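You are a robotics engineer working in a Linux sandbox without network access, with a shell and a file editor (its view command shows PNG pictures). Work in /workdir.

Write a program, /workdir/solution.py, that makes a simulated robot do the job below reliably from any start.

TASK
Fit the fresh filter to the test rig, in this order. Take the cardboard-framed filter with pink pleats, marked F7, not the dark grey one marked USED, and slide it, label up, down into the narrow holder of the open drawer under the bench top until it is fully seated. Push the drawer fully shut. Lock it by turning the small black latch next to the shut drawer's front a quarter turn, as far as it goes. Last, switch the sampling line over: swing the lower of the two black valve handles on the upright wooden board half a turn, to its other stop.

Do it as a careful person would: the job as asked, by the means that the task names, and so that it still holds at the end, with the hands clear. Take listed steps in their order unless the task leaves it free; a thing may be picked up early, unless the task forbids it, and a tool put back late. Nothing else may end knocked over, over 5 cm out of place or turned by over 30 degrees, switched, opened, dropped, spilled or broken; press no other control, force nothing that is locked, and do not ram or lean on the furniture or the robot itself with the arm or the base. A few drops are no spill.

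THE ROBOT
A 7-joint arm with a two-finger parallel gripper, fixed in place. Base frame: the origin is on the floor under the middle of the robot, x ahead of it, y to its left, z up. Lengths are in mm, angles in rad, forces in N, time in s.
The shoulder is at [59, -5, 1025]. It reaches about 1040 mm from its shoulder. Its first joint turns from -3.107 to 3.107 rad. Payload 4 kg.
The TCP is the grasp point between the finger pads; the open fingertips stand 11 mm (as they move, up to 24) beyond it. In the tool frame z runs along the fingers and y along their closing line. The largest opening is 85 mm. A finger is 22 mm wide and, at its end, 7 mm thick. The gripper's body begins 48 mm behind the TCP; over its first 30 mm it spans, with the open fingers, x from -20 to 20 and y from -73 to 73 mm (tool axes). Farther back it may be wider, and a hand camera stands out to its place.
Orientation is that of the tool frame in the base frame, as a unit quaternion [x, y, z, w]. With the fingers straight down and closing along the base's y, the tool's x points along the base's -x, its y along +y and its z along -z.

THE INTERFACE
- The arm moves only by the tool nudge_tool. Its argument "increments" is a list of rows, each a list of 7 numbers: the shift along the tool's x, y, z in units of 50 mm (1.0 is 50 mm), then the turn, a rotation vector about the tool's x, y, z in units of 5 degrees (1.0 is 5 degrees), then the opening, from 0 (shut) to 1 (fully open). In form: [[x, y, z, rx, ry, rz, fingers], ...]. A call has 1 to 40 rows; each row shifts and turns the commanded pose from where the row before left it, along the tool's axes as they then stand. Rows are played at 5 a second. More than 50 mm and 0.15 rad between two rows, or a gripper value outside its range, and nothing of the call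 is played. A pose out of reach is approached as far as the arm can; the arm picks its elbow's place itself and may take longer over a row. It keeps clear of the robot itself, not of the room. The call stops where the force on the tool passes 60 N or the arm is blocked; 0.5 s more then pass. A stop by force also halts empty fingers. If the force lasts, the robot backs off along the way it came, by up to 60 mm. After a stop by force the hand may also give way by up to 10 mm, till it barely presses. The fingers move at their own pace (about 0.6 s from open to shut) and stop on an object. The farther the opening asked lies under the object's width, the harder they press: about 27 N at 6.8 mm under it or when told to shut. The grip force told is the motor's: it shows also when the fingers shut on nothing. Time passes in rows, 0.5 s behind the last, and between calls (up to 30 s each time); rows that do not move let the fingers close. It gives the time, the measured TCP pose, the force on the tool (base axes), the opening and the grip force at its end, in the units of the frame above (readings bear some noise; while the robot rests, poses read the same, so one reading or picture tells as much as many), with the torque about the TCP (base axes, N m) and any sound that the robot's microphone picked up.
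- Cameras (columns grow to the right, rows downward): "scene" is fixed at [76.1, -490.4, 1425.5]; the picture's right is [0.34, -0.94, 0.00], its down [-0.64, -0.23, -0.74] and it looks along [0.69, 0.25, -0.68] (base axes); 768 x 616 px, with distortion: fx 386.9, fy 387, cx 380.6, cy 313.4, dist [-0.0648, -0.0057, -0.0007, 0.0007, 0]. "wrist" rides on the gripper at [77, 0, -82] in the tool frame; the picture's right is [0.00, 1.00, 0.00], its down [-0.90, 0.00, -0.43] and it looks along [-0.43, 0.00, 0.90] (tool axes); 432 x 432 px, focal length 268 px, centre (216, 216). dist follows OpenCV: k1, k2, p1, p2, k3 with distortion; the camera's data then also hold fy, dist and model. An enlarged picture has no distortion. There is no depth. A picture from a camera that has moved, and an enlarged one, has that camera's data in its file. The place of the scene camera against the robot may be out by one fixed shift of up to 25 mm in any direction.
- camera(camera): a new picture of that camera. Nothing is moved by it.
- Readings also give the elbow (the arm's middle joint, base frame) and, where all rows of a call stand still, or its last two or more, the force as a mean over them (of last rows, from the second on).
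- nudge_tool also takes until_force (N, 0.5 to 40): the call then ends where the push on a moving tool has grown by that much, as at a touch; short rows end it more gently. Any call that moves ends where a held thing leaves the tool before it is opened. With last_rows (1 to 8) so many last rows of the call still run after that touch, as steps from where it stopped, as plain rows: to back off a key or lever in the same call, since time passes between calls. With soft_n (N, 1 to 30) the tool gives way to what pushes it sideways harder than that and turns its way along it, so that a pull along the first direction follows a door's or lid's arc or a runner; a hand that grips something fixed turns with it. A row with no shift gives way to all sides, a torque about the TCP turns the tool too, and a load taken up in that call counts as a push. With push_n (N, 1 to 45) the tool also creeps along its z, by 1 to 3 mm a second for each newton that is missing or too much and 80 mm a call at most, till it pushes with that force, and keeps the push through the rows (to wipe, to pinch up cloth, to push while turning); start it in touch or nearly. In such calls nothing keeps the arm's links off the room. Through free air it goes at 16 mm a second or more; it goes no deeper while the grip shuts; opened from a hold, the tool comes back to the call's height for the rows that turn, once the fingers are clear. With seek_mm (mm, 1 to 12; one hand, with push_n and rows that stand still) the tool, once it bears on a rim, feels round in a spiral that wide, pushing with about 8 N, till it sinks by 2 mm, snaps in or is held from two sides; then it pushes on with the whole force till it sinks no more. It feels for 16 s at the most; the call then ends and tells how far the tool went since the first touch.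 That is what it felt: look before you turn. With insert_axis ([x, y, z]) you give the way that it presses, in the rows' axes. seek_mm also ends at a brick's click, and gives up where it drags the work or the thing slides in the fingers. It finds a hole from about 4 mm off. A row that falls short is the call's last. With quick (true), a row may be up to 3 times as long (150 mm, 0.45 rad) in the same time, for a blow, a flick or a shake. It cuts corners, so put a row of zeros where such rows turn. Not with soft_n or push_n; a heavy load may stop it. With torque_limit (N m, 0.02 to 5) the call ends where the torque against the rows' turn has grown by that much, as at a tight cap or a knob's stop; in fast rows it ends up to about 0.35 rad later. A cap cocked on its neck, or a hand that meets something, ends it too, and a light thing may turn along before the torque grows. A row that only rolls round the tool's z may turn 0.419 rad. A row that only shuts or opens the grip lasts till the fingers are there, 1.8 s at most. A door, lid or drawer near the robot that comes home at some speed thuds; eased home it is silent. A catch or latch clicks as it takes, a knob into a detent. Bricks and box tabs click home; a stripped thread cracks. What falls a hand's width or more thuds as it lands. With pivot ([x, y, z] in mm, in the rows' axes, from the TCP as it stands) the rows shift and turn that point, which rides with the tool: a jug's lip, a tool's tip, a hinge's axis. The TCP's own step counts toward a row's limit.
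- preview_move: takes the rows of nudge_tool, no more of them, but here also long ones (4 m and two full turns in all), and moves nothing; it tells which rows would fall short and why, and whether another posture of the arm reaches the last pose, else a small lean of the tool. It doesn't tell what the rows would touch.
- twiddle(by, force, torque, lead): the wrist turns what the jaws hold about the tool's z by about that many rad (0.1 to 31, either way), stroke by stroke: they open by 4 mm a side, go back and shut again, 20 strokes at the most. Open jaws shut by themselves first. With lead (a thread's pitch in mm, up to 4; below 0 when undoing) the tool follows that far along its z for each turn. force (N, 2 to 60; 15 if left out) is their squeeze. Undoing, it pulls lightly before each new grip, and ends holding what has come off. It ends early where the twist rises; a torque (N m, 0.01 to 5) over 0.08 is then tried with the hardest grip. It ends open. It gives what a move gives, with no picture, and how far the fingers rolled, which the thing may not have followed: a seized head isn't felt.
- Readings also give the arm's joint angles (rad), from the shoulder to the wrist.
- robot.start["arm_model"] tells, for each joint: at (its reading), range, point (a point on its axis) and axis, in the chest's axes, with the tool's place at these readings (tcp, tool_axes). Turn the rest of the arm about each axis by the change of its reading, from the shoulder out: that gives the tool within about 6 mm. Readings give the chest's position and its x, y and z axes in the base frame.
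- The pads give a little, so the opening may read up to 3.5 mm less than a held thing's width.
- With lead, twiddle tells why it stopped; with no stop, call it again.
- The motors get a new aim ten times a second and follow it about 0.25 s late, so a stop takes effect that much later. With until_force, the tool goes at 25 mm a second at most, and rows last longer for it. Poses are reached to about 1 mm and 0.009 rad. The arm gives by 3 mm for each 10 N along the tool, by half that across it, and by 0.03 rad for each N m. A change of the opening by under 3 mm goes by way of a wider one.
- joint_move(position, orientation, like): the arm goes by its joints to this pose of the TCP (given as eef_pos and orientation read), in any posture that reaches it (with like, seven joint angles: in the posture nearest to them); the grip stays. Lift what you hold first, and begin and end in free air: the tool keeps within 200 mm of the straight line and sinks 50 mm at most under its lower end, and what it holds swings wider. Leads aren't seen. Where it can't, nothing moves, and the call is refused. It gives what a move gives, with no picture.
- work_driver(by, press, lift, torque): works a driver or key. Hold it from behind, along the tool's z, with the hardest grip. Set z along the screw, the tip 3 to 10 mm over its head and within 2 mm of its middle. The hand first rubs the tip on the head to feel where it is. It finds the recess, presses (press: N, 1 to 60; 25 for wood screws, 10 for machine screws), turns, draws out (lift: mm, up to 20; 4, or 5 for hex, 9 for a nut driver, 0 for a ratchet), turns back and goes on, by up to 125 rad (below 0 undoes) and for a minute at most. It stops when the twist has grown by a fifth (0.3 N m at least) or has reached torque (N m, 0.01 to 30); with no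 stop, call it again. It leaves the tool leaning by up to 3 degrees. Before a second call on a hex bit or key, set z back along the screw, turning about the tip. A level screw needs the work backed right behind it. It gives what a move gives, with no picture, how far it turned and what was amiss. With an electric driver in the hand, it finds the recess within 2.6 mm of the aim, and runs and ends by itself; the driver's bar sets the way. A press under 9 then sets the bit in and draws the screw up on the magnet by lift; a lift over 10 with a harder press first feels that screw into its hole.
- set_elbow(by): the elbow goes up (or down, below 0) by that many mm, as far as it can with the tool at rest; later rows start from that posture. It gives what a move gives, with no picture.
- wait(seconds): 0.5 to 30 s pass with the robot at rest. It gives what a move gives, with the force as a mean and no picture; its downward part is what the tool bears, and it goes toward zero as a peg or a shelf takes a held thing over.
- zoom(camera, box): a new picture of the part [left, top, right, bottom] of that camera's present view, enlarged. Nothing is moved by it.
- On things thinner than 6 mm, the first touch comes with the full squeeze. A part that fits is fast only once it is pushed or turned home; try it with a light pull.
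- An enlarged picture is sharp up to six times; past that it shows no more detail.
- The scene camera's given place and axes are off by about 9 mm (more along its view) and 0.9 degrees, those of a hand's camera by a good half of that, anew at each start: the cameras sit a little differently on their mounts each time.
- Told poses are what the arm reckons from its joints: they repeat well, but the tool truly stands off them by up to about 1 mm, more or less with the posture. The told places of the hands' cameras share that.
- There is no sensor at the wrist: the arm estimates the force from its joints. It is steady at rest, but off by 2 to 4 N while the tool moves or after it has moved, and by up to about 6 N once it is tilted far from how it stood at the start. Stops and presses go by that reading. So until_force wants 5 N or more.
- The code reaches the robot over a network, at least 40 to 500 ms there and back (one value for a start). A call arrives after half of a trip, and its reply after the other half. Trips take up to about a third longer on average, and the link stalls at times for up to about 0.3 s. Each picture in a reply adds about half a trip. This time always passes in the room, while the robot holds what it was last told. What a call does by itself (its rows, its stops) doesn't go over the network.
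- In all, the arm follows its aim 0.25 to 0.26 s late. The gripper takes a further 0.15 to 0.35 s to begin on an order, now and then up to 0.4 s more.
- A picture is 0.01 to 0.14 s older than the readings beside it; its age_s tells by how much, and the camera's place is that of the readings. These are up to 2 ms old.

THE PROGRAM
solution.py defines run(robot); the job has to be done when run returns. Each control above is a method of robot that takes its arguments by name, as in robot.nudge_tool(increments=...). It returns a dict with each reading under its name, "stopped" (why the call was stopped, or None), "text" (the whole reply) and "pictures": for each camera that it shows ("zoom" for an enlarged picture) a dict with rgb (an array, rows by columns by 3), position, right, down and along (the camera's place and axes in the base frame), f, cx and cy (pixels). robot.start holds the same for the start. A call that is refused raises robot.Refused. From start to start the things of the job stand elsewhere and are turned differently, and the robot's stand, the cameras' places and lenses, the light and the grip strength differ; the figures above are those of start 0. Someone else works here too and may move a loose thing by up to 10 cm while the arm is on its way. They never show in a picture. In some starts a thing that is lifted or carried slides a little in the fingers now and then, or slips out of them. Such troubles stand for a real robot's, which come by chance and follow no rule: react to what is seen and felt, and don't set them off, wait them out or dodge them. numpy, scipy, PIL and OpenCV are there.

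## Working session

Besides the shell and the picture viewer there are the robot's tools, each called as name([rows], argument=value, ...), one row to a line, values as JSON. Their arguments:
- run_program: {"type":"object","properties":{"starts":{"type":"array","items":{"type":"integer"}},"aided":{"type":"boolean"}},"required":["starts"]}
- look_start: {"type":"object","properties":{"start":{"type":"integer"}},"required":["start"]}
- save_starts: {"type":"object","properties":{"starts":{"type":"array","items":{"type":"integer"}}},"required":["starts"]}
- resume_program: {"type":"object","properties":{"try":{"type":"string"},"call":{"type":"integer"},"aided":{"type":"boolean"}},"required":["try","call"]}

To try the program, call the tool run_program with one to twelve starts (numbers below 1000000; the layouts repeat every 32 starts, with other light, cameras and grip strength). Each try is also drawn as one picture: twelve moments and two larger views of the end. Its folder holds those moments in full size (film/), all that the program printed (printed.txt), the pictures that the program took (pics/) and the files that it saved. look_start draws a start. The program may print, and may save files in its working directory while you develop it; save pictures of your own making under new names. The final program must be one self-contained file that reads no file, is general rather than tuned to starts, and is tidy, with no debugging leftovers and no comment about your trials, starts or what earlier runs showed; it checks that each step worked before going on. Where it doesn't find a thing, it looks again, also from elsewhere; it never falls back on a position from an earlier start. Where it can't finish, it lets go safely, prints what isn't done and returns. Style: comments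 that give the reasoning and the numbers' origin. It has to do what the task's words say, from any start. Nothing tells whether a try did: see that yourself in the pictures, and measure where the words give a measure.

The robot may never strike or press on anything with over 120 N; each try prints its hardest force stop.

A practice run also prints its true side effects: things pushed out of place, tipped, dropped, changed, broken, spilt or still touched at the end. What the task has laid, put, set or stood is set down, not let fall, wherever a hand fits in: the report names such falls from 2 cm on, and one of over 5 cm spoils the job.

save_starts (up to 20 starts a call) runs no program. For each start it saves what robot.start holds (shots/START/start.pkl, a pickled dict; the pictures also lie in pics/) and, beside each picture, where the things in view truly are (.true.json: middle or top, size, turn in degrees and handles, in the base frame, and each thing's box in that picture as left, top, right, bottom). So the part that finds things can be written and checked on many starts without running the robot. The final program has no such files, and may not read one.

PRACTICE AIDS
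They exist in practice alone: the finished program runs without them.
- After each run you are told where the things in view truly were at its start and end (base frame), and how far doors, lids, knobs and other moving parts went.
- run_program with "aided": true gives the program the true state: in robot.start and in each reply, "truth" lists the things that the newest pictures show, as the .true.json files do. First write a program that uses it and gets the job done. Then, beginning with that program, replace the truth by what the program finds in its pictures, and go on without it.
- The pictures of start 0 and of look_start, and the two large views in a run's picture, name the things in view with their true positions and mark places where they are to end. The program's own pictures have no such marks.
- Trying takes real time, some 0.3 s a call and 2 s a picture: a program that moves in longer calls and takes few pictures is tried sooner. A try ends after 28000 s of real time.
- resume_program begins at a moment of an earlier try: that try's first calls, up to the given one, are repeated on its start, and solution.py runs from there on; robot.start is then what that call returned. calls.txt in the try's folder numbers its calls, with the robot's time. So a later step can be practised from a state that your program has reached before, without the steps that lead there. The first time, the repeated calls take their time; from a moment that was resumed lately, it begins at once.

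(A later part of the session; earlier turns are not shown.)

View /workdir/pics/m.png

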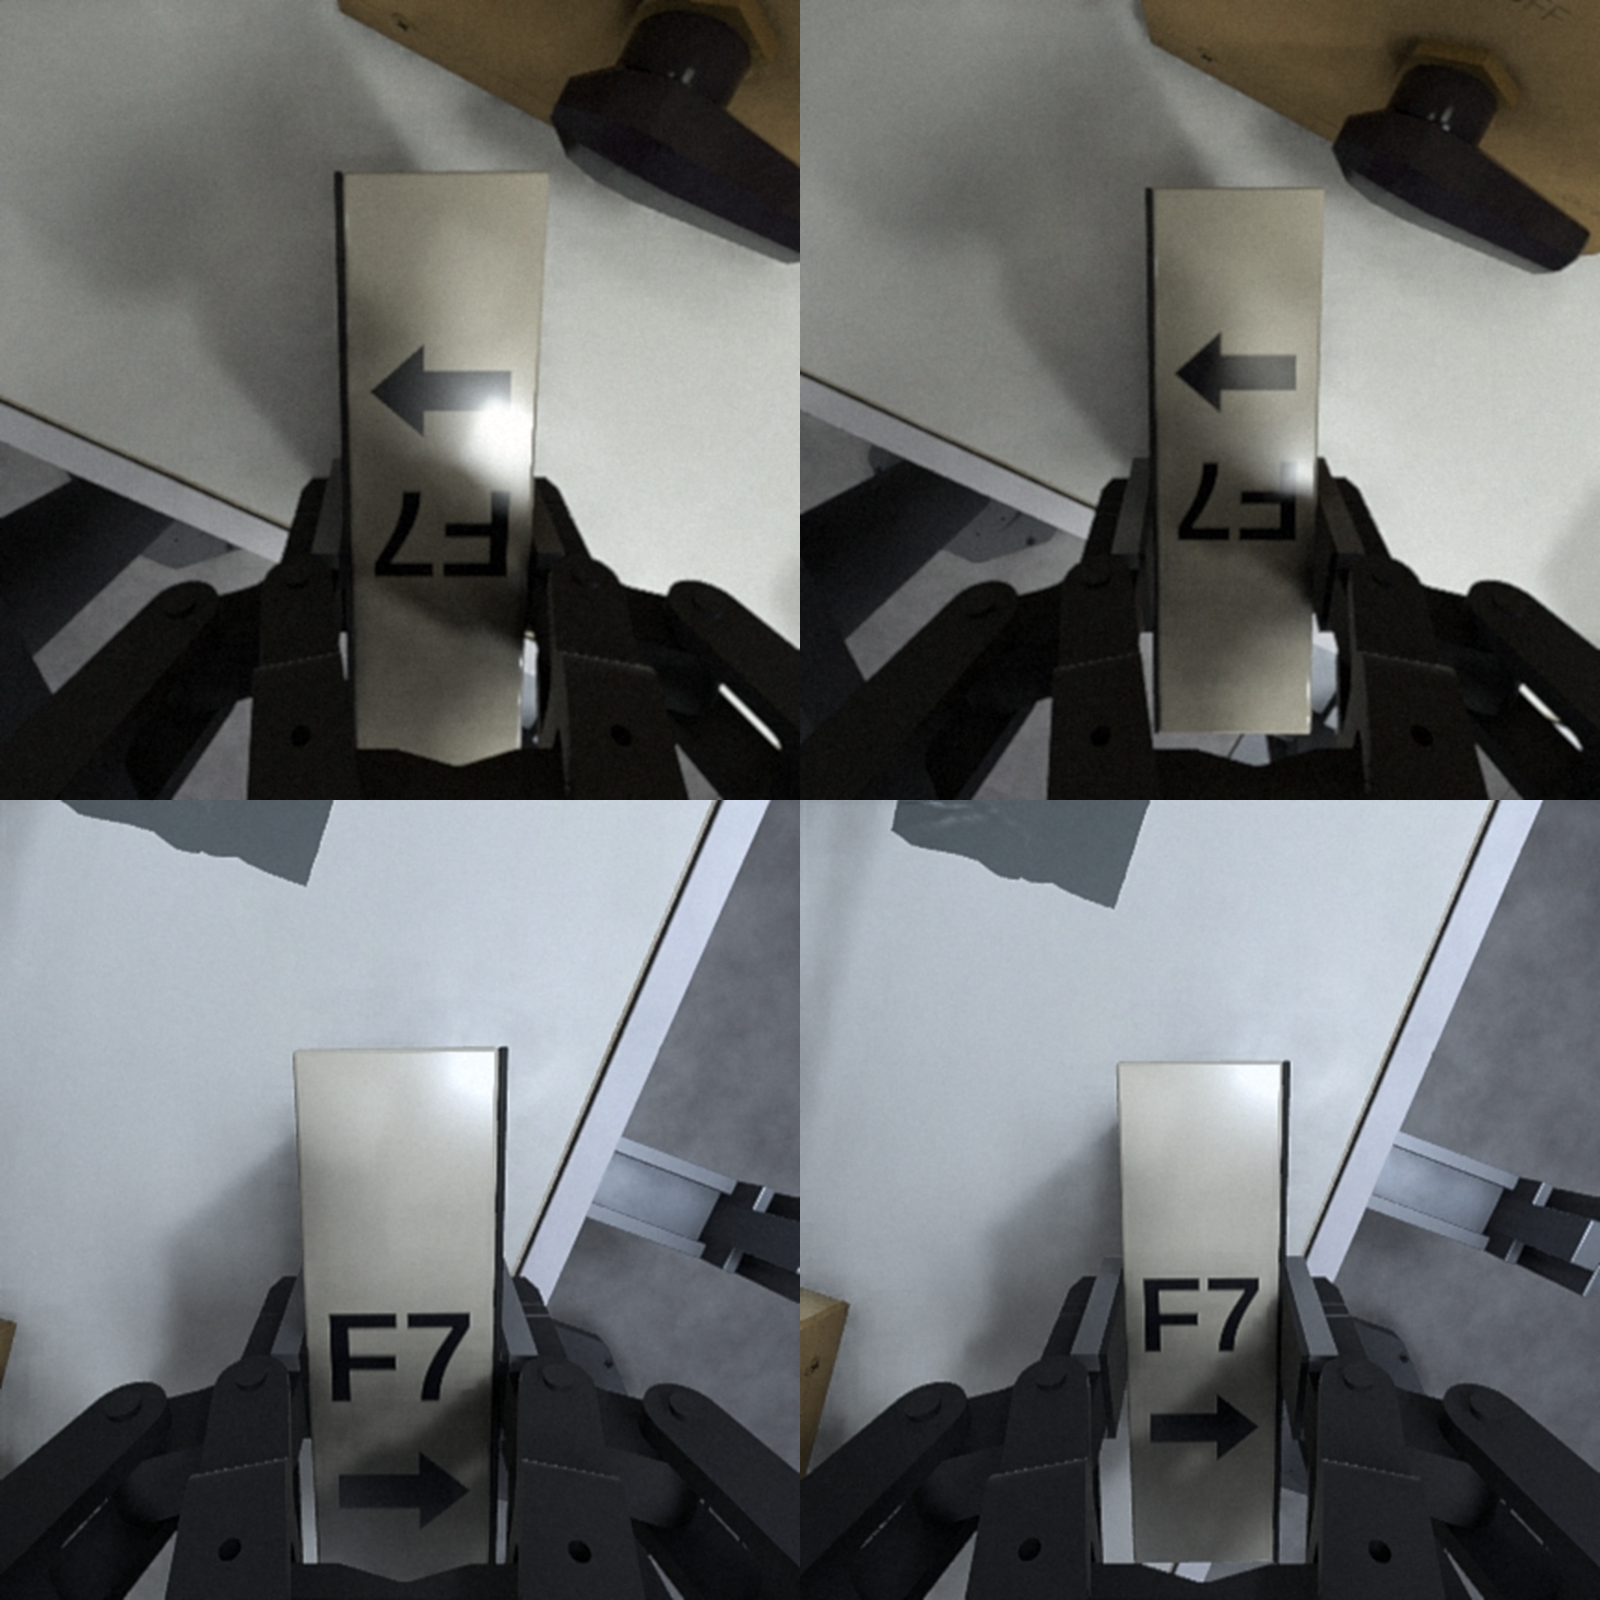

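```bash
cd /workdir; python3 - <<'E'
import os,re
tried={int(re.search(r'start(\d+)',d).group(1)) for d in os.listdir('runs') if 'start' in d}
new=[672000,291202,480003,864036,138277,604422,80008,960009,355564,789773,224238,434543,63985,937362,517171,177783,711128,384410,832859,106687]
done=[int(re.search(r'start(\d+)',d).group(1)) for d in os.listdir('runs') if d.startswith('022')]
print([s for s in new if s in tried], len({s%32 for s in new+done}))
E
sed -n 950,1008p solution.py
```

```text
[] 32
def insertion(grip, seat):
    """Tool poses that bring the filter down: over the post, beside it (12 mm off), over the end walls, home."""
    return [shifted(seat, by) @ grip for by in ((0, 12, 175), (0, 12, 55), (0, 0, 52), (0, 0, 0))]


def swing(A, B, long_way):
    """Upright poses of the filter from A to B (both left out), turning either way round."""
    angle = rotvec(inv(A) @ B)[2]
    angle -= long_way * np.copysign(2 * np.pi, angle)
    return [shifted(A @ pose(turn=Z * angle * k), (B - A)[:3, 3] * k) for k in (0.25, 0.5, 0.75)], abs(angle)


def pickups(arm, at, others, cost, grip):
    """Ways to take the filter standing at `at`: ready, astride, shut, lifted. Where the hand can't stand
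    in the filter's plane, the far finger first tips it a little; it would only topple at 20 degrees."""
    hand = hand_spheres(STRADDLE)
    for lean in np.radians((0, 8, -8, 14, -14, 18, -18)):
        tipped = at @ turned(np.eye(4), (0, -18 * np.sign(lean), -50), X * lean)
        shut = tipped @ grip
        astride = pose((at @ grip)[:3, 3], shut[:3, :3])
        course = [astride @ pose((0, 0, -90)), astride, shut, shifted(shut, 20 * Z)]
        if arm.within_reach(course):
            gap = hand_gap(filled(course, 15, 1), hand, ROOM + CONTROLS + others).min()
            if gap > 4:
                yield cost + 10 * abs(lean) + 400 * lean ** 4 + crowding(gap), course


def carries(arm, lifted, grip, goal, others):
    """Ways from the lifted filter to the filter's pose `goal`, which is clear of the bench's things:
    straight out to the bench's edge, low or else over the other filter, and turning only there."""
    held = lifted @ inv(grip)
    load = np.vstack([hand_spheres(36), moved_spheres(inv(grip), FILTER_SPHERES)])
    upright = aim(held[:3, 3], Z, held[:3, 0])
    for rise, aside, long_way in itertools.product((0, 110), (0, 60, -60), (0, 1)):
        out = shifted(upright, (aside, -40 - upright[1, 3], rise))
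        above = shifted(goal, (out - goal)[2, 3] * Z)
        turn, angle = swing(out, above, long_way)
        course = [T @ grip for T in [shifted(held, rise * Z), out, *turn, above]]
        if angle < 4.5 and arm.within_reach(course):
            gap = hand_gap(filled([lifted] + course, 15, 0.15), load, ROOM + CONTROLS + others).min()
            if gap > 3:
                yield rise / 60 + abs(aside) / 60 + 0.3 * angle + crowding(gap), course


def filter_ways(arm, at, others):
    """Ways to take the filter and seat it with one grip: (cost, whole course, grip)."""
    hand, ways = hand_spheres(STRADDLE), []
    for cost, grip in grips():
        taken = sorted(pickups(arm, at, others, cost, grip), key=lambda way: way[0])[:2]
        for seat in (SEAT, SEAT @ pose(turn=Z * np.pi)) if taken else ():
            down = insertion(grip, seat)
            gap = hand_gap(filled(down, 15, 1), hand, ROOM + DRAWER + others).min()
            if gap > 6 and arm.within_reach(down):
                ways += [(c + crowding(gap), course, grip, seat) for c, course in taken]
    return [(cost + more, course + carry + insertion(grip, seat), grip)
            for cost, course, grip, seat in sorted(ways, key=lambda way: way[0])[:24]
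            for more, carry in sorted(carries(arm, course[-1], grip, seat, others), key=lambda way: way[0])[:2]]
```

run_program(starts=[672000,291202,480003,864036,138277,604422,80008,960009,355564,789773])

```text
start 672000: the program ran to its end; ended at 185 s after 72 calls; force stops 0; side effects: none; picture: runs/023_start672000/film.png
truly, at the start (base frame, mm): fine filter middle [692.0, 302.0, 950.0], turned -12.0 degrees; holder in the filter drawer top [612.0, 117.0, 695.0], turned -45.0 degrees; filter drawer middle [541.0, 48.0, 717.0], slid to 390.0 (shut 0.0, open 390.0); drawer latch middle [733.0, 145.0, 755.0], turned to 90.0 degrees (shut 0.0, open 90.0); lower sample valve middle [665.0, 470.0, 972.0], turned to -90.0 degrees (shut -90.0, open 90.0); upper pressure valve middle [653.0, 482.0, 1089.0], turned to 90.0 degrees (shut -90.0, open 90.0)
truly, at the end (base frame, mm): filter drawer middle [817.0, 324.0, 717.0], slid to -0.0 (shut 0.0, open 390.0); drawer latch middle [730.0, 149.0, 750.0], turned to -0.0 degrees (shut 0.0, open 90.0); lower sample valve middle [651.0, 484.0, 972.0], turned to 90.0 degrees (shut -90.0, open 90.0); upper pressure valve middle [653.0, 482.0, 1089.0], turned to 90.0 degrees (shut -90.0, open 90.0); valve board middle [688.0, 513.0, 1018.0], turned -45.0 degrees; downstream earth lead middle [832.0, 466.0, 995.0]; upstream sample tube middle [590.0, 681.0, 1074.0]; downstream pressure tube middle [885.0, 348.0, 1098.0]; upstream pressure tube middle [511.0, 718.0, 1090.0]; board earth lead middle [600.0, 676.0, 912.0]; upstream clamp knob middle [564.0, 720.0, 1006.0], turned to 0.0 degrees (shut 0.0, open 180.0); downstream sample tube middle [918.0, 311.0, 1041.0]; upstream probe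 carriage middle [535.0, 765.0, 993.0], slid to -0.0 (shut -20.0, open 40.0); valve earth lead middle [710.0, 735.0, 1000.0]; downstream earth clip middle [968.0, 355.0, 995.0], turned -45.0 degrees
truly, parts that move: filter drawer slides from 0 (shut) to 390 (open) mm: 390 at the start, -0 to 390 on the way, -0 at the end; drawer latch turns from 0 (shut) to 90 (open) degrees: 90 at the start, -0 to 90 on the way, -0 at the end; lower sample valve turns from -90 (shut) to 90 (open) degrees: -90 at the start, -90 to 90 on the way, 90 at the end; upper pressure valve turns from -90 (shut) to 90 (open) degrees: 90 at the start, 90 to 90 on the way, 90 at the end; downstream clamp knob turns from 0 (shut) to 180 (open) degrees: 0 at the start, 0 to 0 on the way, 0 at the end; downstream probe carriage slides from -20 (shut) to 40 (open) mm: -0 at the start, -0 to -0 on the way, -0 at the end; upstream clamp knob turns from 0 (shut) to 180 (open) degrees: 0 at the start, 0 to 0 on the way, 0 at the end; upstream probe carriage slides from -20 (shut) to 40 (open) mm: -0 at the start, -0 to -0 on the way, -0 at the end
The filter is seated, the drawer shut and locked, and the valve switched.

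start 291202: the program ran to its end; ended at 181 s after 68 calls; force stops 0; side effects: none; picture: runs/023_start291202/film.png
truly, at the start (base frame, mm): fine filter middle [810.0, 61.0, 950.0], turned 47.0 degrees; holder in the filter drawer top [612.0, -95.0, 695.0], turned -45.0 degrees; filter drawer middle [541.0, -164.0, 717.0], slid to 390.0 (shut 0.0, open 390.0); drawer latch middle [733.0, -67.0, 755.0], turned to 90.0 degrees (shut 0.0, open 90.0); lower sample valve middle [665.0, 258.0, 972.0], turned to -90.0 degrees (shut -90.0, open 90.0); upper pressure valve middle [653.0, 270.0, 1089.0], turned to 90.0 degrees (shut -90.0, open 90.0); valve board middle [688.0, 301.0, 1018.0], turned -45.0 degrees; upstream pressure tube middle [510.0, 505.0, 1090.0]; upstream sample tube middle [589.0, 469.0, 1074.0]; upstream clamp knob middle [564.0, 508.0, 1006.0], turned to 0.0 degrees (shut 0.0, open 180.0); board earth lead middle [599.0, 464.0, 913.0]
truly, at the end (base frame, mm): filter drawer middle [817.0, 112.0, 717.0], slid to -0.0 (shut 0.0, open 390.0); lower sample valve middle [651.0, 274.0, 972.0], turned to 90.0 degrees (shut -90.0, open 90.0); upper pressure valve middle [653.0, 272.0, 1089.0], turned to 90.0 degrees (shut -90.0, open 90.0); valve board middle [689.0, 302.0, 1018.0], turned -47.0 degrees; upstream sample tube middle [591.0, 470.0, 1074.0]; downstream earth lead middle [832.0, 255.0, 995.0]; downstream pressure tube middle [885.0, 136.0, 1098.0]; upstream pressure tube middle [512.0, 508.0, 1090.0]; upstream clamp knob middle [564.0, 508.0, 1006.0], turned to 0.0 degrees (shut 0.0, open 180.0); downstream sample tube middle [917.0, 99.0, 1042.0]; board earth lead middle [601.0, 465.0, 911.0]; valve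 earth lead middle [711.0, 523.0, 1000.0]; upstream probe carriage middle [535.0, 553.0, 993.0], slid to -0.0 (shut -20.0, open 40.0); downstream earth clip middle [968.0, 144.0, 995.0], turned -45.0 degrees; upstream probe stand middle [517.0, 598.0, 1025.0], turned -45.0 degrees; port cap middle [933.0, 391.0, 990.0], turned -45.0 degrees
truly, parts that move: filter drawer slides from 0 (shut) to 390 (open) mm: 390 at the start, -0 to 390 on the way, -0 at the end; drawer latch turns from 0 (shut) to 90 (open) degrees: 90 at the start, -0 to 90 on the way, -0 at the end; lower sample valve turns from -90 (shut) to 90 (open) degrees: -90 at the start, -90 to 90 on the way, 90 at the end; upper pressure valve turns from -90 (shut) to 90 (open) degrees: 90 at the start, 90 to 90 on the way, 90 at the end; upstream clamp knob turns from 0 (shut) to 180 (open) degrees: 0 at the start, 0 to 0 on the way, 0 at the end; downstream clamp knob turns from 0 (shut) to 180 (open) degrees: 0 at the start, 0 to 0 on the way, 0 at the end; downstream probe carriage slides from -20 (shut) to 40 (open) mm: -0 at the start, -0 to -0 on the way, -0 at the end; upstream probe carriage slides from -20 (shut) to 40 (open) mm: -0 at the start, -0 to -0 on the way, -0 at the end
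The filter is seated, the drawer shut and locked, and the valve switched.

start 480003: the program ran to its end; ended at 199 s after 67 calls; force stops 0; side effects: none; picture: runs/023_start480003/film.png
truly, at the start (base frame, mm): fine filter middle [277.0, 681.0, 950.0], turned -11.0 degrees; holder in the filter drawer top [400.0, 465.0, 695.0], turned 0.0 degrees; filter drawer middle [399.0, 367.0, 717.0], slid to 390.0 (shut 0.0, open 390.0); drawer latch middle [466.0, 571.0, 755.0], turned to 90.0 degrees (shut 0.0, open 90.0); lower sample valve middle [188.0, 753.0, 972.0], turned to -90.0 degrees (shut -90.0, open 90.0); clogged filter middle [391.0, 670.0, 950.0], turned 0.0 degrees
truly, at the end (base frame, mm): filter drawer middle [399.0, 757.0, 717.0], slid to -0.0 (shut 0.0, open 390.0); drawer latch middle [461.0, 571.0, 750.0], turned to -0.0 degrees (shut 0.0, open 90.0); lower sample valve middle [168.0, 753.0, 972.0], turned to 90.0 degrees (shut -90.0, open 90.0); upper pressure valve middle [171.0, 753.0, 1089.0], turned to 90.0 degrees (shut -90.0, open 90.0); valve board middle [174.0, 799.0, 1018.0], turned -1.0 degrees; clogged filter middle [391.0, 670.0, 950.0], turned 0.0 degrees; board earth clip middle [90.0, 805.0, 946.0], turned -1.0 degrees; upstream sample tube middle [-14.0, 849.0, 1074.0]; downstream earth lead middle [308.0, 868.0, 995.0]; downstream pressure tube middle [430.0, 822.0, 1098.0]; upstream pressure tube middle [-96.0, 819.0, 1090.0]; upstream clamp knob middle [-60.0, 858.0, 1006.0], turned to 0.0 degrees (shut 0.0, open 180.0); board earth lead middle [-4.0, 853.0, 912.0]; downstream sample tube middle [479.0, 818.0, 1041.0]; valve earth lead middle [33.0, 972.0, 1000.0]; upstream probe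 carriage middle [-113.0, 870.0, 993.0], slid to -0.0 (shut -20.0, open 40.0)
truly, parts that move: filter drawer slides from 0 (shut) to 390 (open) mm: 390 at the start, -0 to 390 on the way, -0 at the end; drawer latch turns from 0 (shut) to 90 (open) degrees: 90 at the start, -0 to 90 on the way, -0 at the end; lower sample valve turns from -90 (shut) to 90 (open) degrees: -90 at the start, -90 to 90 on the way, 90 at the end; upper pressure valve turns from -90 (shut) to 90 (open) degrees: 90 at the start, 90 to 90 on the way, 90 at the end; downstream probe carriage slides from -20 (shut) to 40 (open) mm: -0 at the start, -0 to -0 on the way, -0 at the end; downstream clamp knob turns from 0 (shut) to 180 (open) degrees: 0 at the start, 0 to 0 on the way, 0 at the end; upstream clamp knob turns from 0 (shut) to 180 (open) degrees: 0 at the start, 0 to 0 on the way, 0 at the end; upstream probe carriage slides from -20 (shut) to 40 (open) mm: -0 at the start, -0 to -0 on the way, -0 at the end
The filter is seated, the drawer shut and locked, and the valve switched.

start 864036: the program ran to its end; ended at 195 s after 68 calls; force stops 0; side effects: none; picture: runs/023_start864036/film.png
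truly, at the start (base frame, mm): fine filter middle [460.0, 638.0, 950.0], turned 95.0 degrees; holder in the filter drawer top [500.0, 365.0, 695.0], turned 0.0 degrees; filter drawer middle [499.0, 267.0, 717.0], slid to 390.0 (shut 0.0, open 390.0); drawer latch middle [566.0, 471.0, 755.0], turned to 90.0 degrees (shut 0.0, open 90.0); lower sample valve middle [288.0, 653.0, 972.0], turned to -90.0 degrees (shut -90.0, open 90.0); upper pressure valve middle [271.0, 652.0, 1089.0], turned to 90.0 degrees (shut -90.0, open 90.0); valve board middle [274.0, 699.0, 1018.0], turned 0.0 degrees; upstream pressure tube middle [4.0, 718.0, 1090.0]; board earth clip middle [189.0, 704.0, 946.0], turned 0.0 degrees; upstream sample tube middle [85.0, 748.0, 1074.0]
truly, at the end (base frame, mm): lower sample valve middle [267.0, 651.0, 972.0], turned to 90.0 degrees (shut -90.0, open 90.0); upper pressure valve middle [270.0, 651.0, 1089.0], turned to 90.0 degrees (shut -90.0, open 90.0); valve board middle [274.0, 697.0, 1018.0], turned -1.0 degrees; upstream sample tube middle [85.0, 748.0, 1074.0]; downstream earth lead middle [408.0, 766.0, 995.0]; downstream pressure tube middle [530.0, 721.0, 1098.0]; upstream pressure tube middle [3.0, 718.0, 1090.0]; upstream clamp knob middle [40.0, 758.0, 1006.0], turned to 0.0 degrees (shut 0.0, open 180.0); board earth lead middle [96.0, 752.0, 913.0]; downstream sample tube middle [579.0, 718.0, 1041.0]; valve earth lead middle [132.0, 871.0, 1000.0]; upstream probe carriage middle [-13.0, 770.0, 993.0], slid to -0.0 (shut -20.0, open 40.0); downstream earth clip middle [583.0, 786.0, 995.0], turned 0.0 degrees; upstream probe stand middle [-57.0, 788.0, 1025.0], turned 0.0 degrees
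truly, parts that move: filter drawer slides from 0 (shut) to 390 (open) mm: 390 at the start, -0 to 390 on the way, -0 at the end; drawer latch turns from 0 (shut) to 90 (open) degrees: 90 at the start, -0 to 90 on the way, -0 at the end; lower sample valve turns from -90 (shut) to 90 (open) degrees: -90 at the start, -90 to 90 on the way, 90 at the end; upper pressure valve turns from -90 (shut) to 90 (open) degrees: 90 at the start, 90 to 90 on the way, 90 at the end; downstream clamp knob turns from 0 (shut) to 180 (open) degrees: 0 at the start, 0 to 0 on the way, 0 at the end; downstream probe carriage slides from -20 (shut) to 40 (open) mm: -0 at the start, -0 to -0 on the way, -0 at the end; upstream clamp knob turns from 0 (shut) to 180 (open) degrees: 0 at the start, 0 to 0 on the way, 0 at the end; upstream probe carriage slides from -20 (shut) to 40 (open) mm: -0 at the start, -0 to -0 on the way, -0 at the end
The filter is seated, the drawer shut and locked, and the valve switched.

start 138277: the program ran to its end; ended at 201 s after 68 calls; force stops 0; side effects: none; picture: runs/023_start138277/film.png
truly, at the start (base frame, mm): fine filter middle [625.0, 279.0, 950.0], turned 66.0 degrees; filter drawer middle [612.0, -93.0, 717.0], slid to 390.0 (shut 0.0, open 390.0); drawer latch middle [804.0, 4.0, 755.0], turned to 90.0 degrees (shut 0.0, open 90.0); lower sample valve middle [736.0, 329.0, 972.0], turned to -90.0 degrees (shut -90.0, open 90.0); upstream pressure tube middle [581.0, 576.0, 1090.0]; upper pressure valve middle [724.0, 341.0, 1089.0], turned to 90.0 degrees (shut -90.0, open 90.0); upstream sample tube middle [660.0, 540.0, 1074.0]; board earth clip middle [702.0, 435.0, 946.0], turned -45.0 degrees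; upstream clamp knob middle [635.0, 579.0, 1006.0], turned to 0.0 degrees (shut 0.0, open 180.0); upstream probe carriage middle [605.0, 624.0, 993.0], slid to -0.0 (shut -20.0, open 40.0)
truly, at the end (base frame, mm): filter drawer middle [888.0, 183.0, 717.0], slid to -0.0 (shut 0.0, open 390.0); drawer latch middle [801.0, 7.0, 750.0], turned to -0.0 degrees (shut 0.0, open 90.0); lower sample valve middle [722.0, 341.0, 972.0], turned to 90.0 degrees (shut -90.0, open 90.0); upper pressure valve middle [724.0, 339.0, 1089.0], turned to 90.0 degrees (shut -90.0, open 90.0); valve board middle [758.0, 370.0, 1018.0], turned -45.0 degrees; clogged filter middle [814.0, 134.0, 950.0], turned -45.0 degrees; upstream sample tube middle [660.0, 539.0, 1073.0]; downstream earth lead middle [902.0, 325.0, 995.0]; downstream pressure tube middle [957.0, 207.0, 1099.0]; upstream pressure tube middle [581.0, 575.0, 1090.0]; board earth lead middle [670.0, 534.0, 914.0]; upstream clamp knob middle [635.0, 579.0, 1006.0], turned to 0.0 degrees (shut 0.0, open 180.0); downstream sample tube middle [989.0, 170.0, 1041.0]; upstream probe carriage middle [605.0, 624.0, 993.0], slid to -0.0 (shut -20.0, open 40.0); valve earth lead middle [780.0, 593.0, 1000.0]; downstream earth clip middle [1039.0, 214.0, 995.0], turned -45.0 degrees
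truly, parts that move: filter drawer slides from 0 (shut) to 390 (open) mm: 390 at the start, -0 to 390 on the way, -0 at the end; drawer latch turns from 0 (shut) to 90 (open) degrees: 90 at the start, -0 to 90 on the way, -0 at the end; lower sample valve turns from -90 (shut) to 90 (open) degrees: -90 at the start, -90 to 90 on the way, 90 at the end; upper pressure valve turns from -90 (shut) to 90 (open) degrees: 90 at the start, 90 to 90 on the way, 90 at the end; upstream clamp knob turns from 0 (shut) to 180 (open) degrees: 0 at the start, 0 to 0 on the way, 0 at the end; upstream probe carriage slides from -20 (shut) to 40 (open) mm: -0 at the start, -0 to -0 on the way, -0 at the end; downstream probe carriage slides from -20 (shut) to 40 (open) mm: -0 at the start, -0 to -0 on the way, -0 at the end; downstream clamp knob turns from 0 (shut) to 180 (open) degrees: 0 at the start, 0 to 0 on the way, 0 at the end
The filter is seated, the drawer shut and locked, and the valve switched.

start 604422: the program ran to its end; ended at 196 s after 70 calls; force stops 0; side effects: none; picture: runs/023_start604422/film.png
truly, at the start (base frame, mm): fine filter middle [517.0, 386.0, 950.0], turned 95.0 degrees; holder in the filter drawer top [650.0, 215.0, 695.0], turned 0.0 degrees; filter drawer middle [649.0, 117.0, 717.0], slid to 390.0 (shut 0.0, open 390.0); drawer latch middle [716.0, 321.0, 755.0], turned to 90.0 degrees (shut 0.0, open 90.0); lower sample valve middle [438.0, 503.0, 972.0], turned to -90.0 degrees (shut -90.0, open 90.0)
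truly, at the end (base frame, mm): filter drawer middle [649.0, 507.0, 717.0], slid to -0.0 (shut 0.0, open 390.0); drawer latch middle [711.0, 321.0, 750.0], turned to -0.0 degrees (shut 0.0, open 90.0); lower sample valve middle [417.0, 501.0, 972.0], turned to 90.0 degrees (shut -90.0, open 90.0); upper pressure valve middle [419.0, 501.0, 1089.0], turned to 90.0 degrees (shut -90.0, open 90.0); valve board middle [423.0, 547.0, 1018.0], turned -1.0 degrees; upstream sample tube middle [235.0, 598.0, 1074.0]; downstream earth lead middle [558.0, 616.0, 996.0]; downstream pressure tube middle [679.0, 570.0, 1098.0]; upstream pressure tube middle [153.0, 569.0, 1090.0]; clogged filter middle [758.0, 420.0, 950.0], turned 0.0 degrees; upstream clamp knob middle [190.0, 608.0, 1006.0], turned to 0.0 degrees (shut 0.0, open 180.0); board earth lead middle [246.0, 602.0, 912.0]; downstream sample tube middle [729.0, 567.0, 1041.0]; upstream probe carriage middle [137.0, 620.0, 993.0], slid to -0.0 (shut -20.0, open 40.0); valve earth lead middle [282.0, 721.0, 1000.0]
truly, parts that move: filter drawer slides from 0 (shut) to 390 (open) mm: 390 at the start, -0 to 390 on the way, -0 at the end; drawer latch turns from 0 (shut) to 90 (open) degrees: 90 at the start, -0 to 90 on the way, -0 at the end; lower sample valve turns from -90 (shut) to 90 (open) degrees: -90 at the start, -90 to 90 on the way, 90 at the end; upper pressure valve turns from -90 (shut) to 90 (open) degrees: 90 at the start, 90 to 90 on the way, 90 at the end; downstream probe carriage slides from -20 (shut) to 40 (open) mm: -0 at the start, -0 to -0 on the way, -0 at the end; downstream clamp knob turns from 0 (shut) to 180 (open) degrees: 0 at the start, 0 to 0 on the way, 0 at the end; upstream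 clamp knob turns from 0 (shut) to 180 (open) degrees: 0 at the start, 0 to 0 on the way, 0 at the end; upstream probe carriage slides from -20 (shut) to 40 (open) mm: -0 at the start, -0 to -0 on the way, -0 at the end
The filter is seated, the drawer shut and locked, and the valve switched.

start 80008: the program ran to its end; ended at 199 s after 76 calls; force stops 0; side effects: none; picture: runs/023_start80008/film.png
truly, at the start (base frame, mm): fine filter middle [465.0, 617.0, 950.0], turned 114.0 degrees; holder in the filter drawer top [400.0, 365.0, 695.0], turned 0.0 degrees; filter drawer middle [399.0, 267.0, 717.0], slid to 390.0 (shut 0.0, open 390.0); drawer latch middle [466.0, 471.0, 755.0], turned to 90.0 degrees (shut 0.0, open 90.0); lower sample valve middle [188.0, 653.0, 972.0], turned to -90.0 degrees (shut -90.0, open 90.0); upper pressure valve middle [171.0, 652.0, 1089.0], turned to 90.0 degrees (shut -90.0, open 90.0); valve board middle [174.0, 699.0, 1018.0], turned 0.0 degrees; upstream sample tube middle [-15.0, 748.0, 1074.0]
truly, at the end (base frame, mm): filter drawer middle [399.0, 657.0, 717.0], slid to -0.0 (shut 0.0, open 390.0); drawer latch middle [461.0, 471.0, 750.0], turned to -0.0 degrees (shut 0.0, open 90.0); lower sample valve middle [169.0, 652.0, 972.0], turned to 90.0 degrees (shut -90.0, open 90.0); upper pressure valve middle [172.0, 652.0, 1089.0], turned to 90.0 degrees (shut -90.0, open 90.0); valve board middle [175.0, 698.0, 1018.0], turned -1.0 degrees; upstream sample tube middle [-14.0, 749.0, 1074.0]; downstream earth lead middle [309.0, 768.0, 995.0]; downstream pressure tube middle [431.0, 721.0, 1098.0]; upstream pressure tube middle [-95.0, 719.0, 1090.0]; upstream clamp knob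 middle [-60.0, 758.0, 1006.0], turned to 0.0 degrees (shut 0.0, open 180.0); downstream sample tube middle [480.0, 718.0, 1041.0]; board earth lead middle [-3.0, 753.0, 914.0]; valve earth lead middle [33.0, 871.0, 1000.0]; upstream probe carriage middle [-113.0, 770.0, 993.0], slid to -0.0 (shut -20.0, open 40.0); downstream earth clip middle [483.0, 786.0, 995.0], turned 0.0 degrees; upstream probe stand middle [-157.0, 788.0, 1025.0], turned 0.0 degrees
truly, parts that move: filter drawer slides from 0 (shut) to 390 (open) mm: 390 at the start, -0 to 390 on the way, -0 at the end; drawer latch turns from 0 (shut) to 90 (open) degrees: 90 at the start, -0 to 90 on the way, -0 at the end; lower sample valve turns from -90 (shut) to 90 (open) degrees: -90 at the start, -90 to 90 on the way, 90 at the end; upper pressure valve turns from -90 (shut) to 90 (open) degrees: 90 at the start, 90 to 90 on the way, 90 at the end; downstream clamp knob turns from 0 (shut) to 180 (open) degrees: 0 at the start, 0 to 0 on the way, 0 at the end; downstream probe carriage slides from -20 (shut) to 40 (open) mm: -0 at the start, -0 to -0 on the way, -0 at the end; upstream probe carriage slides from -20 (shut) to 40 (open) mm: -0 at the start, -0 to -0 on the way, -0 at the end; upstream clamp knob turns from 0 (shut) to 180 (open) degrees: 0 at the start, 0 to 0 on the way, 0 at the end
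The filter is seated, the drawer shut and locked, and the valve switched.

start 960009: the program ran to its end; ended at 201 s after 72 calls; force stops 0; side effects: none; picture: runs/023_start960009/film.png
truly, at the start (base frame, mm): fine filter middle [793.0, 261.0, 950.0], turned -45.0 degrees; holder in the filter drawer top [612.0, 117.0, 695.0], turned -45.0 degrees; filter drawer middle [541.0, 48.0, 717.0], slid to 390.0 (shut 0.0, open 390.0); drawer latch middle [733.0, 145.0, 755.0], turned to 90.0 degrees (shut 0.0, open 90.0); lower sample valve middle [665.0, 471.0, 972.0], turned to -90.0 degrees (shut -90.0, open 90.0); upper pressure valve middle [653.0, 482.0, 1089.0], turned to 90.0 degrees (shut -90.0, open 90.0)
truly, at the end (base frame, mm): filter drawer middle [817.0, 324.0, 717.0], slid to -0.0 (shut 0.0, open 390.0); drawer latch middle [730.0, 149.0, 750.0], turned to 0.0 degrees (shut 0.0, open 90.0); lower sample valve middle [652.0, 483.0, 972.0], turned to 90.0 degrees (shut -90.0, open 90.0); upper pressure valve middle [653.0, 481.0, 1089.0], turned to 90.0 degrees (shut -90.0, open 90.0); valve board middle [688.0, 512.0, 1018.0], turned -45.0 degrees; board earth clip middle [632.0, 575.0, 946.0], turned -45.0 degrees; upstream sample tube middle [590.0, 681.0, 1074.0]; downstream earth lead middle [832.0, 467.0, 995.0]; downstream pressure tube middle [886.0, 348.0, 1099.0]; diluter tube middle [776.0, 596.0, 1004.0]; upstream pressure tube middle [511.0, 717.0, 1090.0]; upstream clamp knob middle [564.0, 720.0, 1006.0], turned to 0.0 degrees (shut 0.0, open 180.0); board earth lead middle [600.0, 676.0, 914.0]; downstream sample tube middle [918.0, 311.0, 1041.0]; valve earth lead middle [710.0, 735.0, 1000.0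]; upstream probe carriage middle [535.0, 766.0, 993.0], slid to -0.0 (shut -20.0, open 40.0)
truly, parts that move: filter drawer slides from 0 (shut) to 390 (open) mm: 390 at the start, -0 to 390 on the way, -0 at the end; drawer latch turns from 0 (shut) to 90 (open) degrees: 90 at the start, -0 to 90 on the way, 0 at the end; lower sample valve turns from -90 (shut) to 90 (open) degrees: -90 at the start, -90 to 90 on the way, 90 at the end; upper pressure valve turns from -90 (shut) to 90 (open) degrees: 90 at the start, 90 to 90 on the way, 90 at the end; downstream clamp knob turns from 0 (shut) to 180 (open) degrees: 0 at the start, 0 to 0 on the way, 0 at the end; downstream probe carriage slides from -20 (shut) to 40 (open) mm: -0 at the start, -0 to -0 on the way, -0 at the end; upstream clamp knob turns from 0 (shut) to 180 (open) degrees: 0 at the start, 0 to 0 on the way, 0 at the end; efficiency key slides from 0 (shut) to 2 (open) mm: -0 at the start, -0 to -0 on the way, -0 at the end
The filter is seated, the drawer shut and locked, and the valve switched.

start 355564: the program ran to its end; ended at 187 s after 68 calls; force stops 0; side effects: none; picture: runs/023_start355564/film.png
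truly, at the start (base frame, mm): fine filter middle [283.0, 708.0, 950.0], turned 105.0 degrees; holder in the filter drawer top [400.0, 465.0, 695.0], turned 0.0 degrees; filter drawer middle [399.0, 367.0, 717.0], slid to 390.0 (shut 0.0, open 390.0); drawer latch middle [466.0, 571.0, 755.0], turned to 90.0 degrees (shut 0.0, open 90.0); lower sample valve middle [188.0, 753.0, 972.0], turned to -90.0 degrees (shut -90.0, open 90.0)
truly, at the end (base frame, mm): filter drawer middle [399.0, 757.0, 717.0], slid to -0.0 (shut 0.0, open 390.0); drawer latch middle [461.0, 571.0, 750.0], turned to -0.0 degrees (shut 0.0, open 90.0); lower sample valve middle [169.0, 751.0, 972.0], turned to 90.0 degrees (shut -90.0, open 90.0); upper pressure valve middle [172.0, 751.0, 1089.0], turned to 90.0 degrees (shut -90.0, open 90.0); valve board middle [176.0, 797.0, 1018.0], turned -1.0 degrees; board earth clip middle [91.0, 803.0, 946.0], turned -1.0 degrees; upstream sample tube middle [-14.0, 848.0, 1073.0]; downstream earth lead middle [309.0, 867.0, 995.0]; clogged filter middle [444.0, 670.0, 950.0], turned 0.0 degrees; downstream pressure tube middle [431.0, 822.0, 1099.0]; diluter tube middle [178.0, 920.0, 1003.0]; upstream pressure tube middle [-95.0, 818.0, 1090.0]; upstream clamp knob middle [-60.0, 858.0, 1006.0], turned to -0.0 degrees (shut 0.0, open 180.0); board earth lead middle [-3.0, 853.0, 914.0]; downstream sample tube middle [480.0, 818.0, 1041.0]; valve earth lead middle [33.0, 971.0, 1000.0]
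truly, parts that move: filter drawer slides from 0 (shut) to 390 (open) mm: 390 at the start, -0 to 390 on the way, -0 at the end; drawer latch turns from 0 (shut) to 90 (open) degrees: 90 at the start, -0 to 90 on the way, -0 at the end; lower sample valve turns from -90 (shut) to 90 (open) degrees: -90 at the start, -90 to 90 on the way, 90 at the end; upper pressure valve turns from -90 (shut) to 90 (open) degrees: 90 at the start, 90 to 90 on the way, 90 at the end; downstream probe carriage slides from -20 (shut) to 40 (open) mm: -0 at the start, -0 to -0 on the way, -0 at the end; downstream clamp knob turns from 0 (shut) to 180 (open) degrees: 0 at the start, 0 to 0 on the way, 0 at the end; upstream clamp knob turns from 0 (shut) to 180 (open) degrees: 0 at the start, 0 to 0 on the way, -0 at the end; upstream probe carriage slides from -20 (shut) to 40 (open) mm: -0 at the start, -0 to -0 on the way, -0 at the end
The filter is seated, the drawer shut and locked, and the valve switched.

start 789773: the program ran to its end; ended at 183 s after 69 calls; force stops 0; side effects: none; picture: runs/023_start789773/film.png
truly, at the start (base frame, mm): fine filter middle [539.0, 453.0, 950.0], turned -179.0 degrees; holder in the filter drawer top [541.0, 187.0, 695.0], turned -45.0 degrees; filter drawer middle [470.0, 119.0, 717.0], slid to 390.0 (shut 0.0, open 390.0); drawer latch middle [663.0, 216.0, 755.0], turned to 90.0 degrees (shut 0.0, open 90.0); lower sample valve middle [594.0, 541.0, 972.0], turned to -90.0 degrees (shut -90.0, open 90.0)
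truly, at the end (base frame, mm): filter drawer middle [746.0, 395.0, 717.0], slid to -0.0 (shut 0.0, open 390.0); lower sample valve middle [580.0, 556.0, 972.0], turned to 90.0 degrees (shut -90.0, open 90.0); upper pressure valve middle [582.0, 554.0, 1089.0], turned to 90.0 degrees (shut -90.0, open 90.0); valve board middle [618.0, 584.0, 1018.0], turned -47.0 degrees; board earth clip middle [563.0, 649.0, 946.0], turned -47.0 degrees; clogged filter middle [692.0, 327.0, 950.0], turned -45.0 degrees; upstream sample tube middle [520.0, 753.0, 1074.0]; downstream earth lead middle [761.0, 537.0, 995.0]; downstream pressure tube middle [814.0, 418.0, 1098.0]; diluter tube middle [707.0, 667.0, 1004.0]; upstream pressure tube middle [442.0, 790.0, 1090.0]; upstream clamp knob middle [493.0, 791.0, 1006.0], turned to 0.0 degrees (shut 0.0, open 180.0); board earth lead middle [530.0, 748.0, 911.0]; downstream sample tube middle [846.0, 381.0, 1042.0]; upstream probe carriage middle [464.0, 836.0, 993.0], slid to -0.0 (shut -20.0, open 40.0); valve earth lead middle [640.0, 806.0, 1000.0]
truly, parts that move: filter drawer slides from 0 (shut) to 390 (open) mm: 390 at the start, -0 to 390 on the way, -0 at the end; drawer latch turns from 0 (shut) to 90 (open) degrees: 90 at the start, -0 to 90 on the way, -0 at the end; lower sample valve turns from -90 (shut) to 90 (open) degrees: -90 at the start, -90 to 90 on the way, 90 at the end; upper pressure valve turns from -90 (shut) to 90 (open) degrees: 90 at the start, 90 to 90 on the way, 90 at the end; upstream clamp knob turns from 0 (shut) to 180 (open) degrees: 0 at the start, 0 to 0 on the way, 0 at the end; downstream probe carriage slides from -20 (shut) to 40 (open) mm: -0 at the start, -0 to -0 on the way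, -0 at the end; downstream clamp knob turns from 0 (shut) to 180 (open) degrees: 0 at the start, 0 to 0 on the way, 0 at the end; clear key slides from 0 (shut) to 2 (open) mm: -0 at the start, -0 to -0 on the way, -0 at the end
The filter is seated, the drawer shut and locked, and the valve switched.
```

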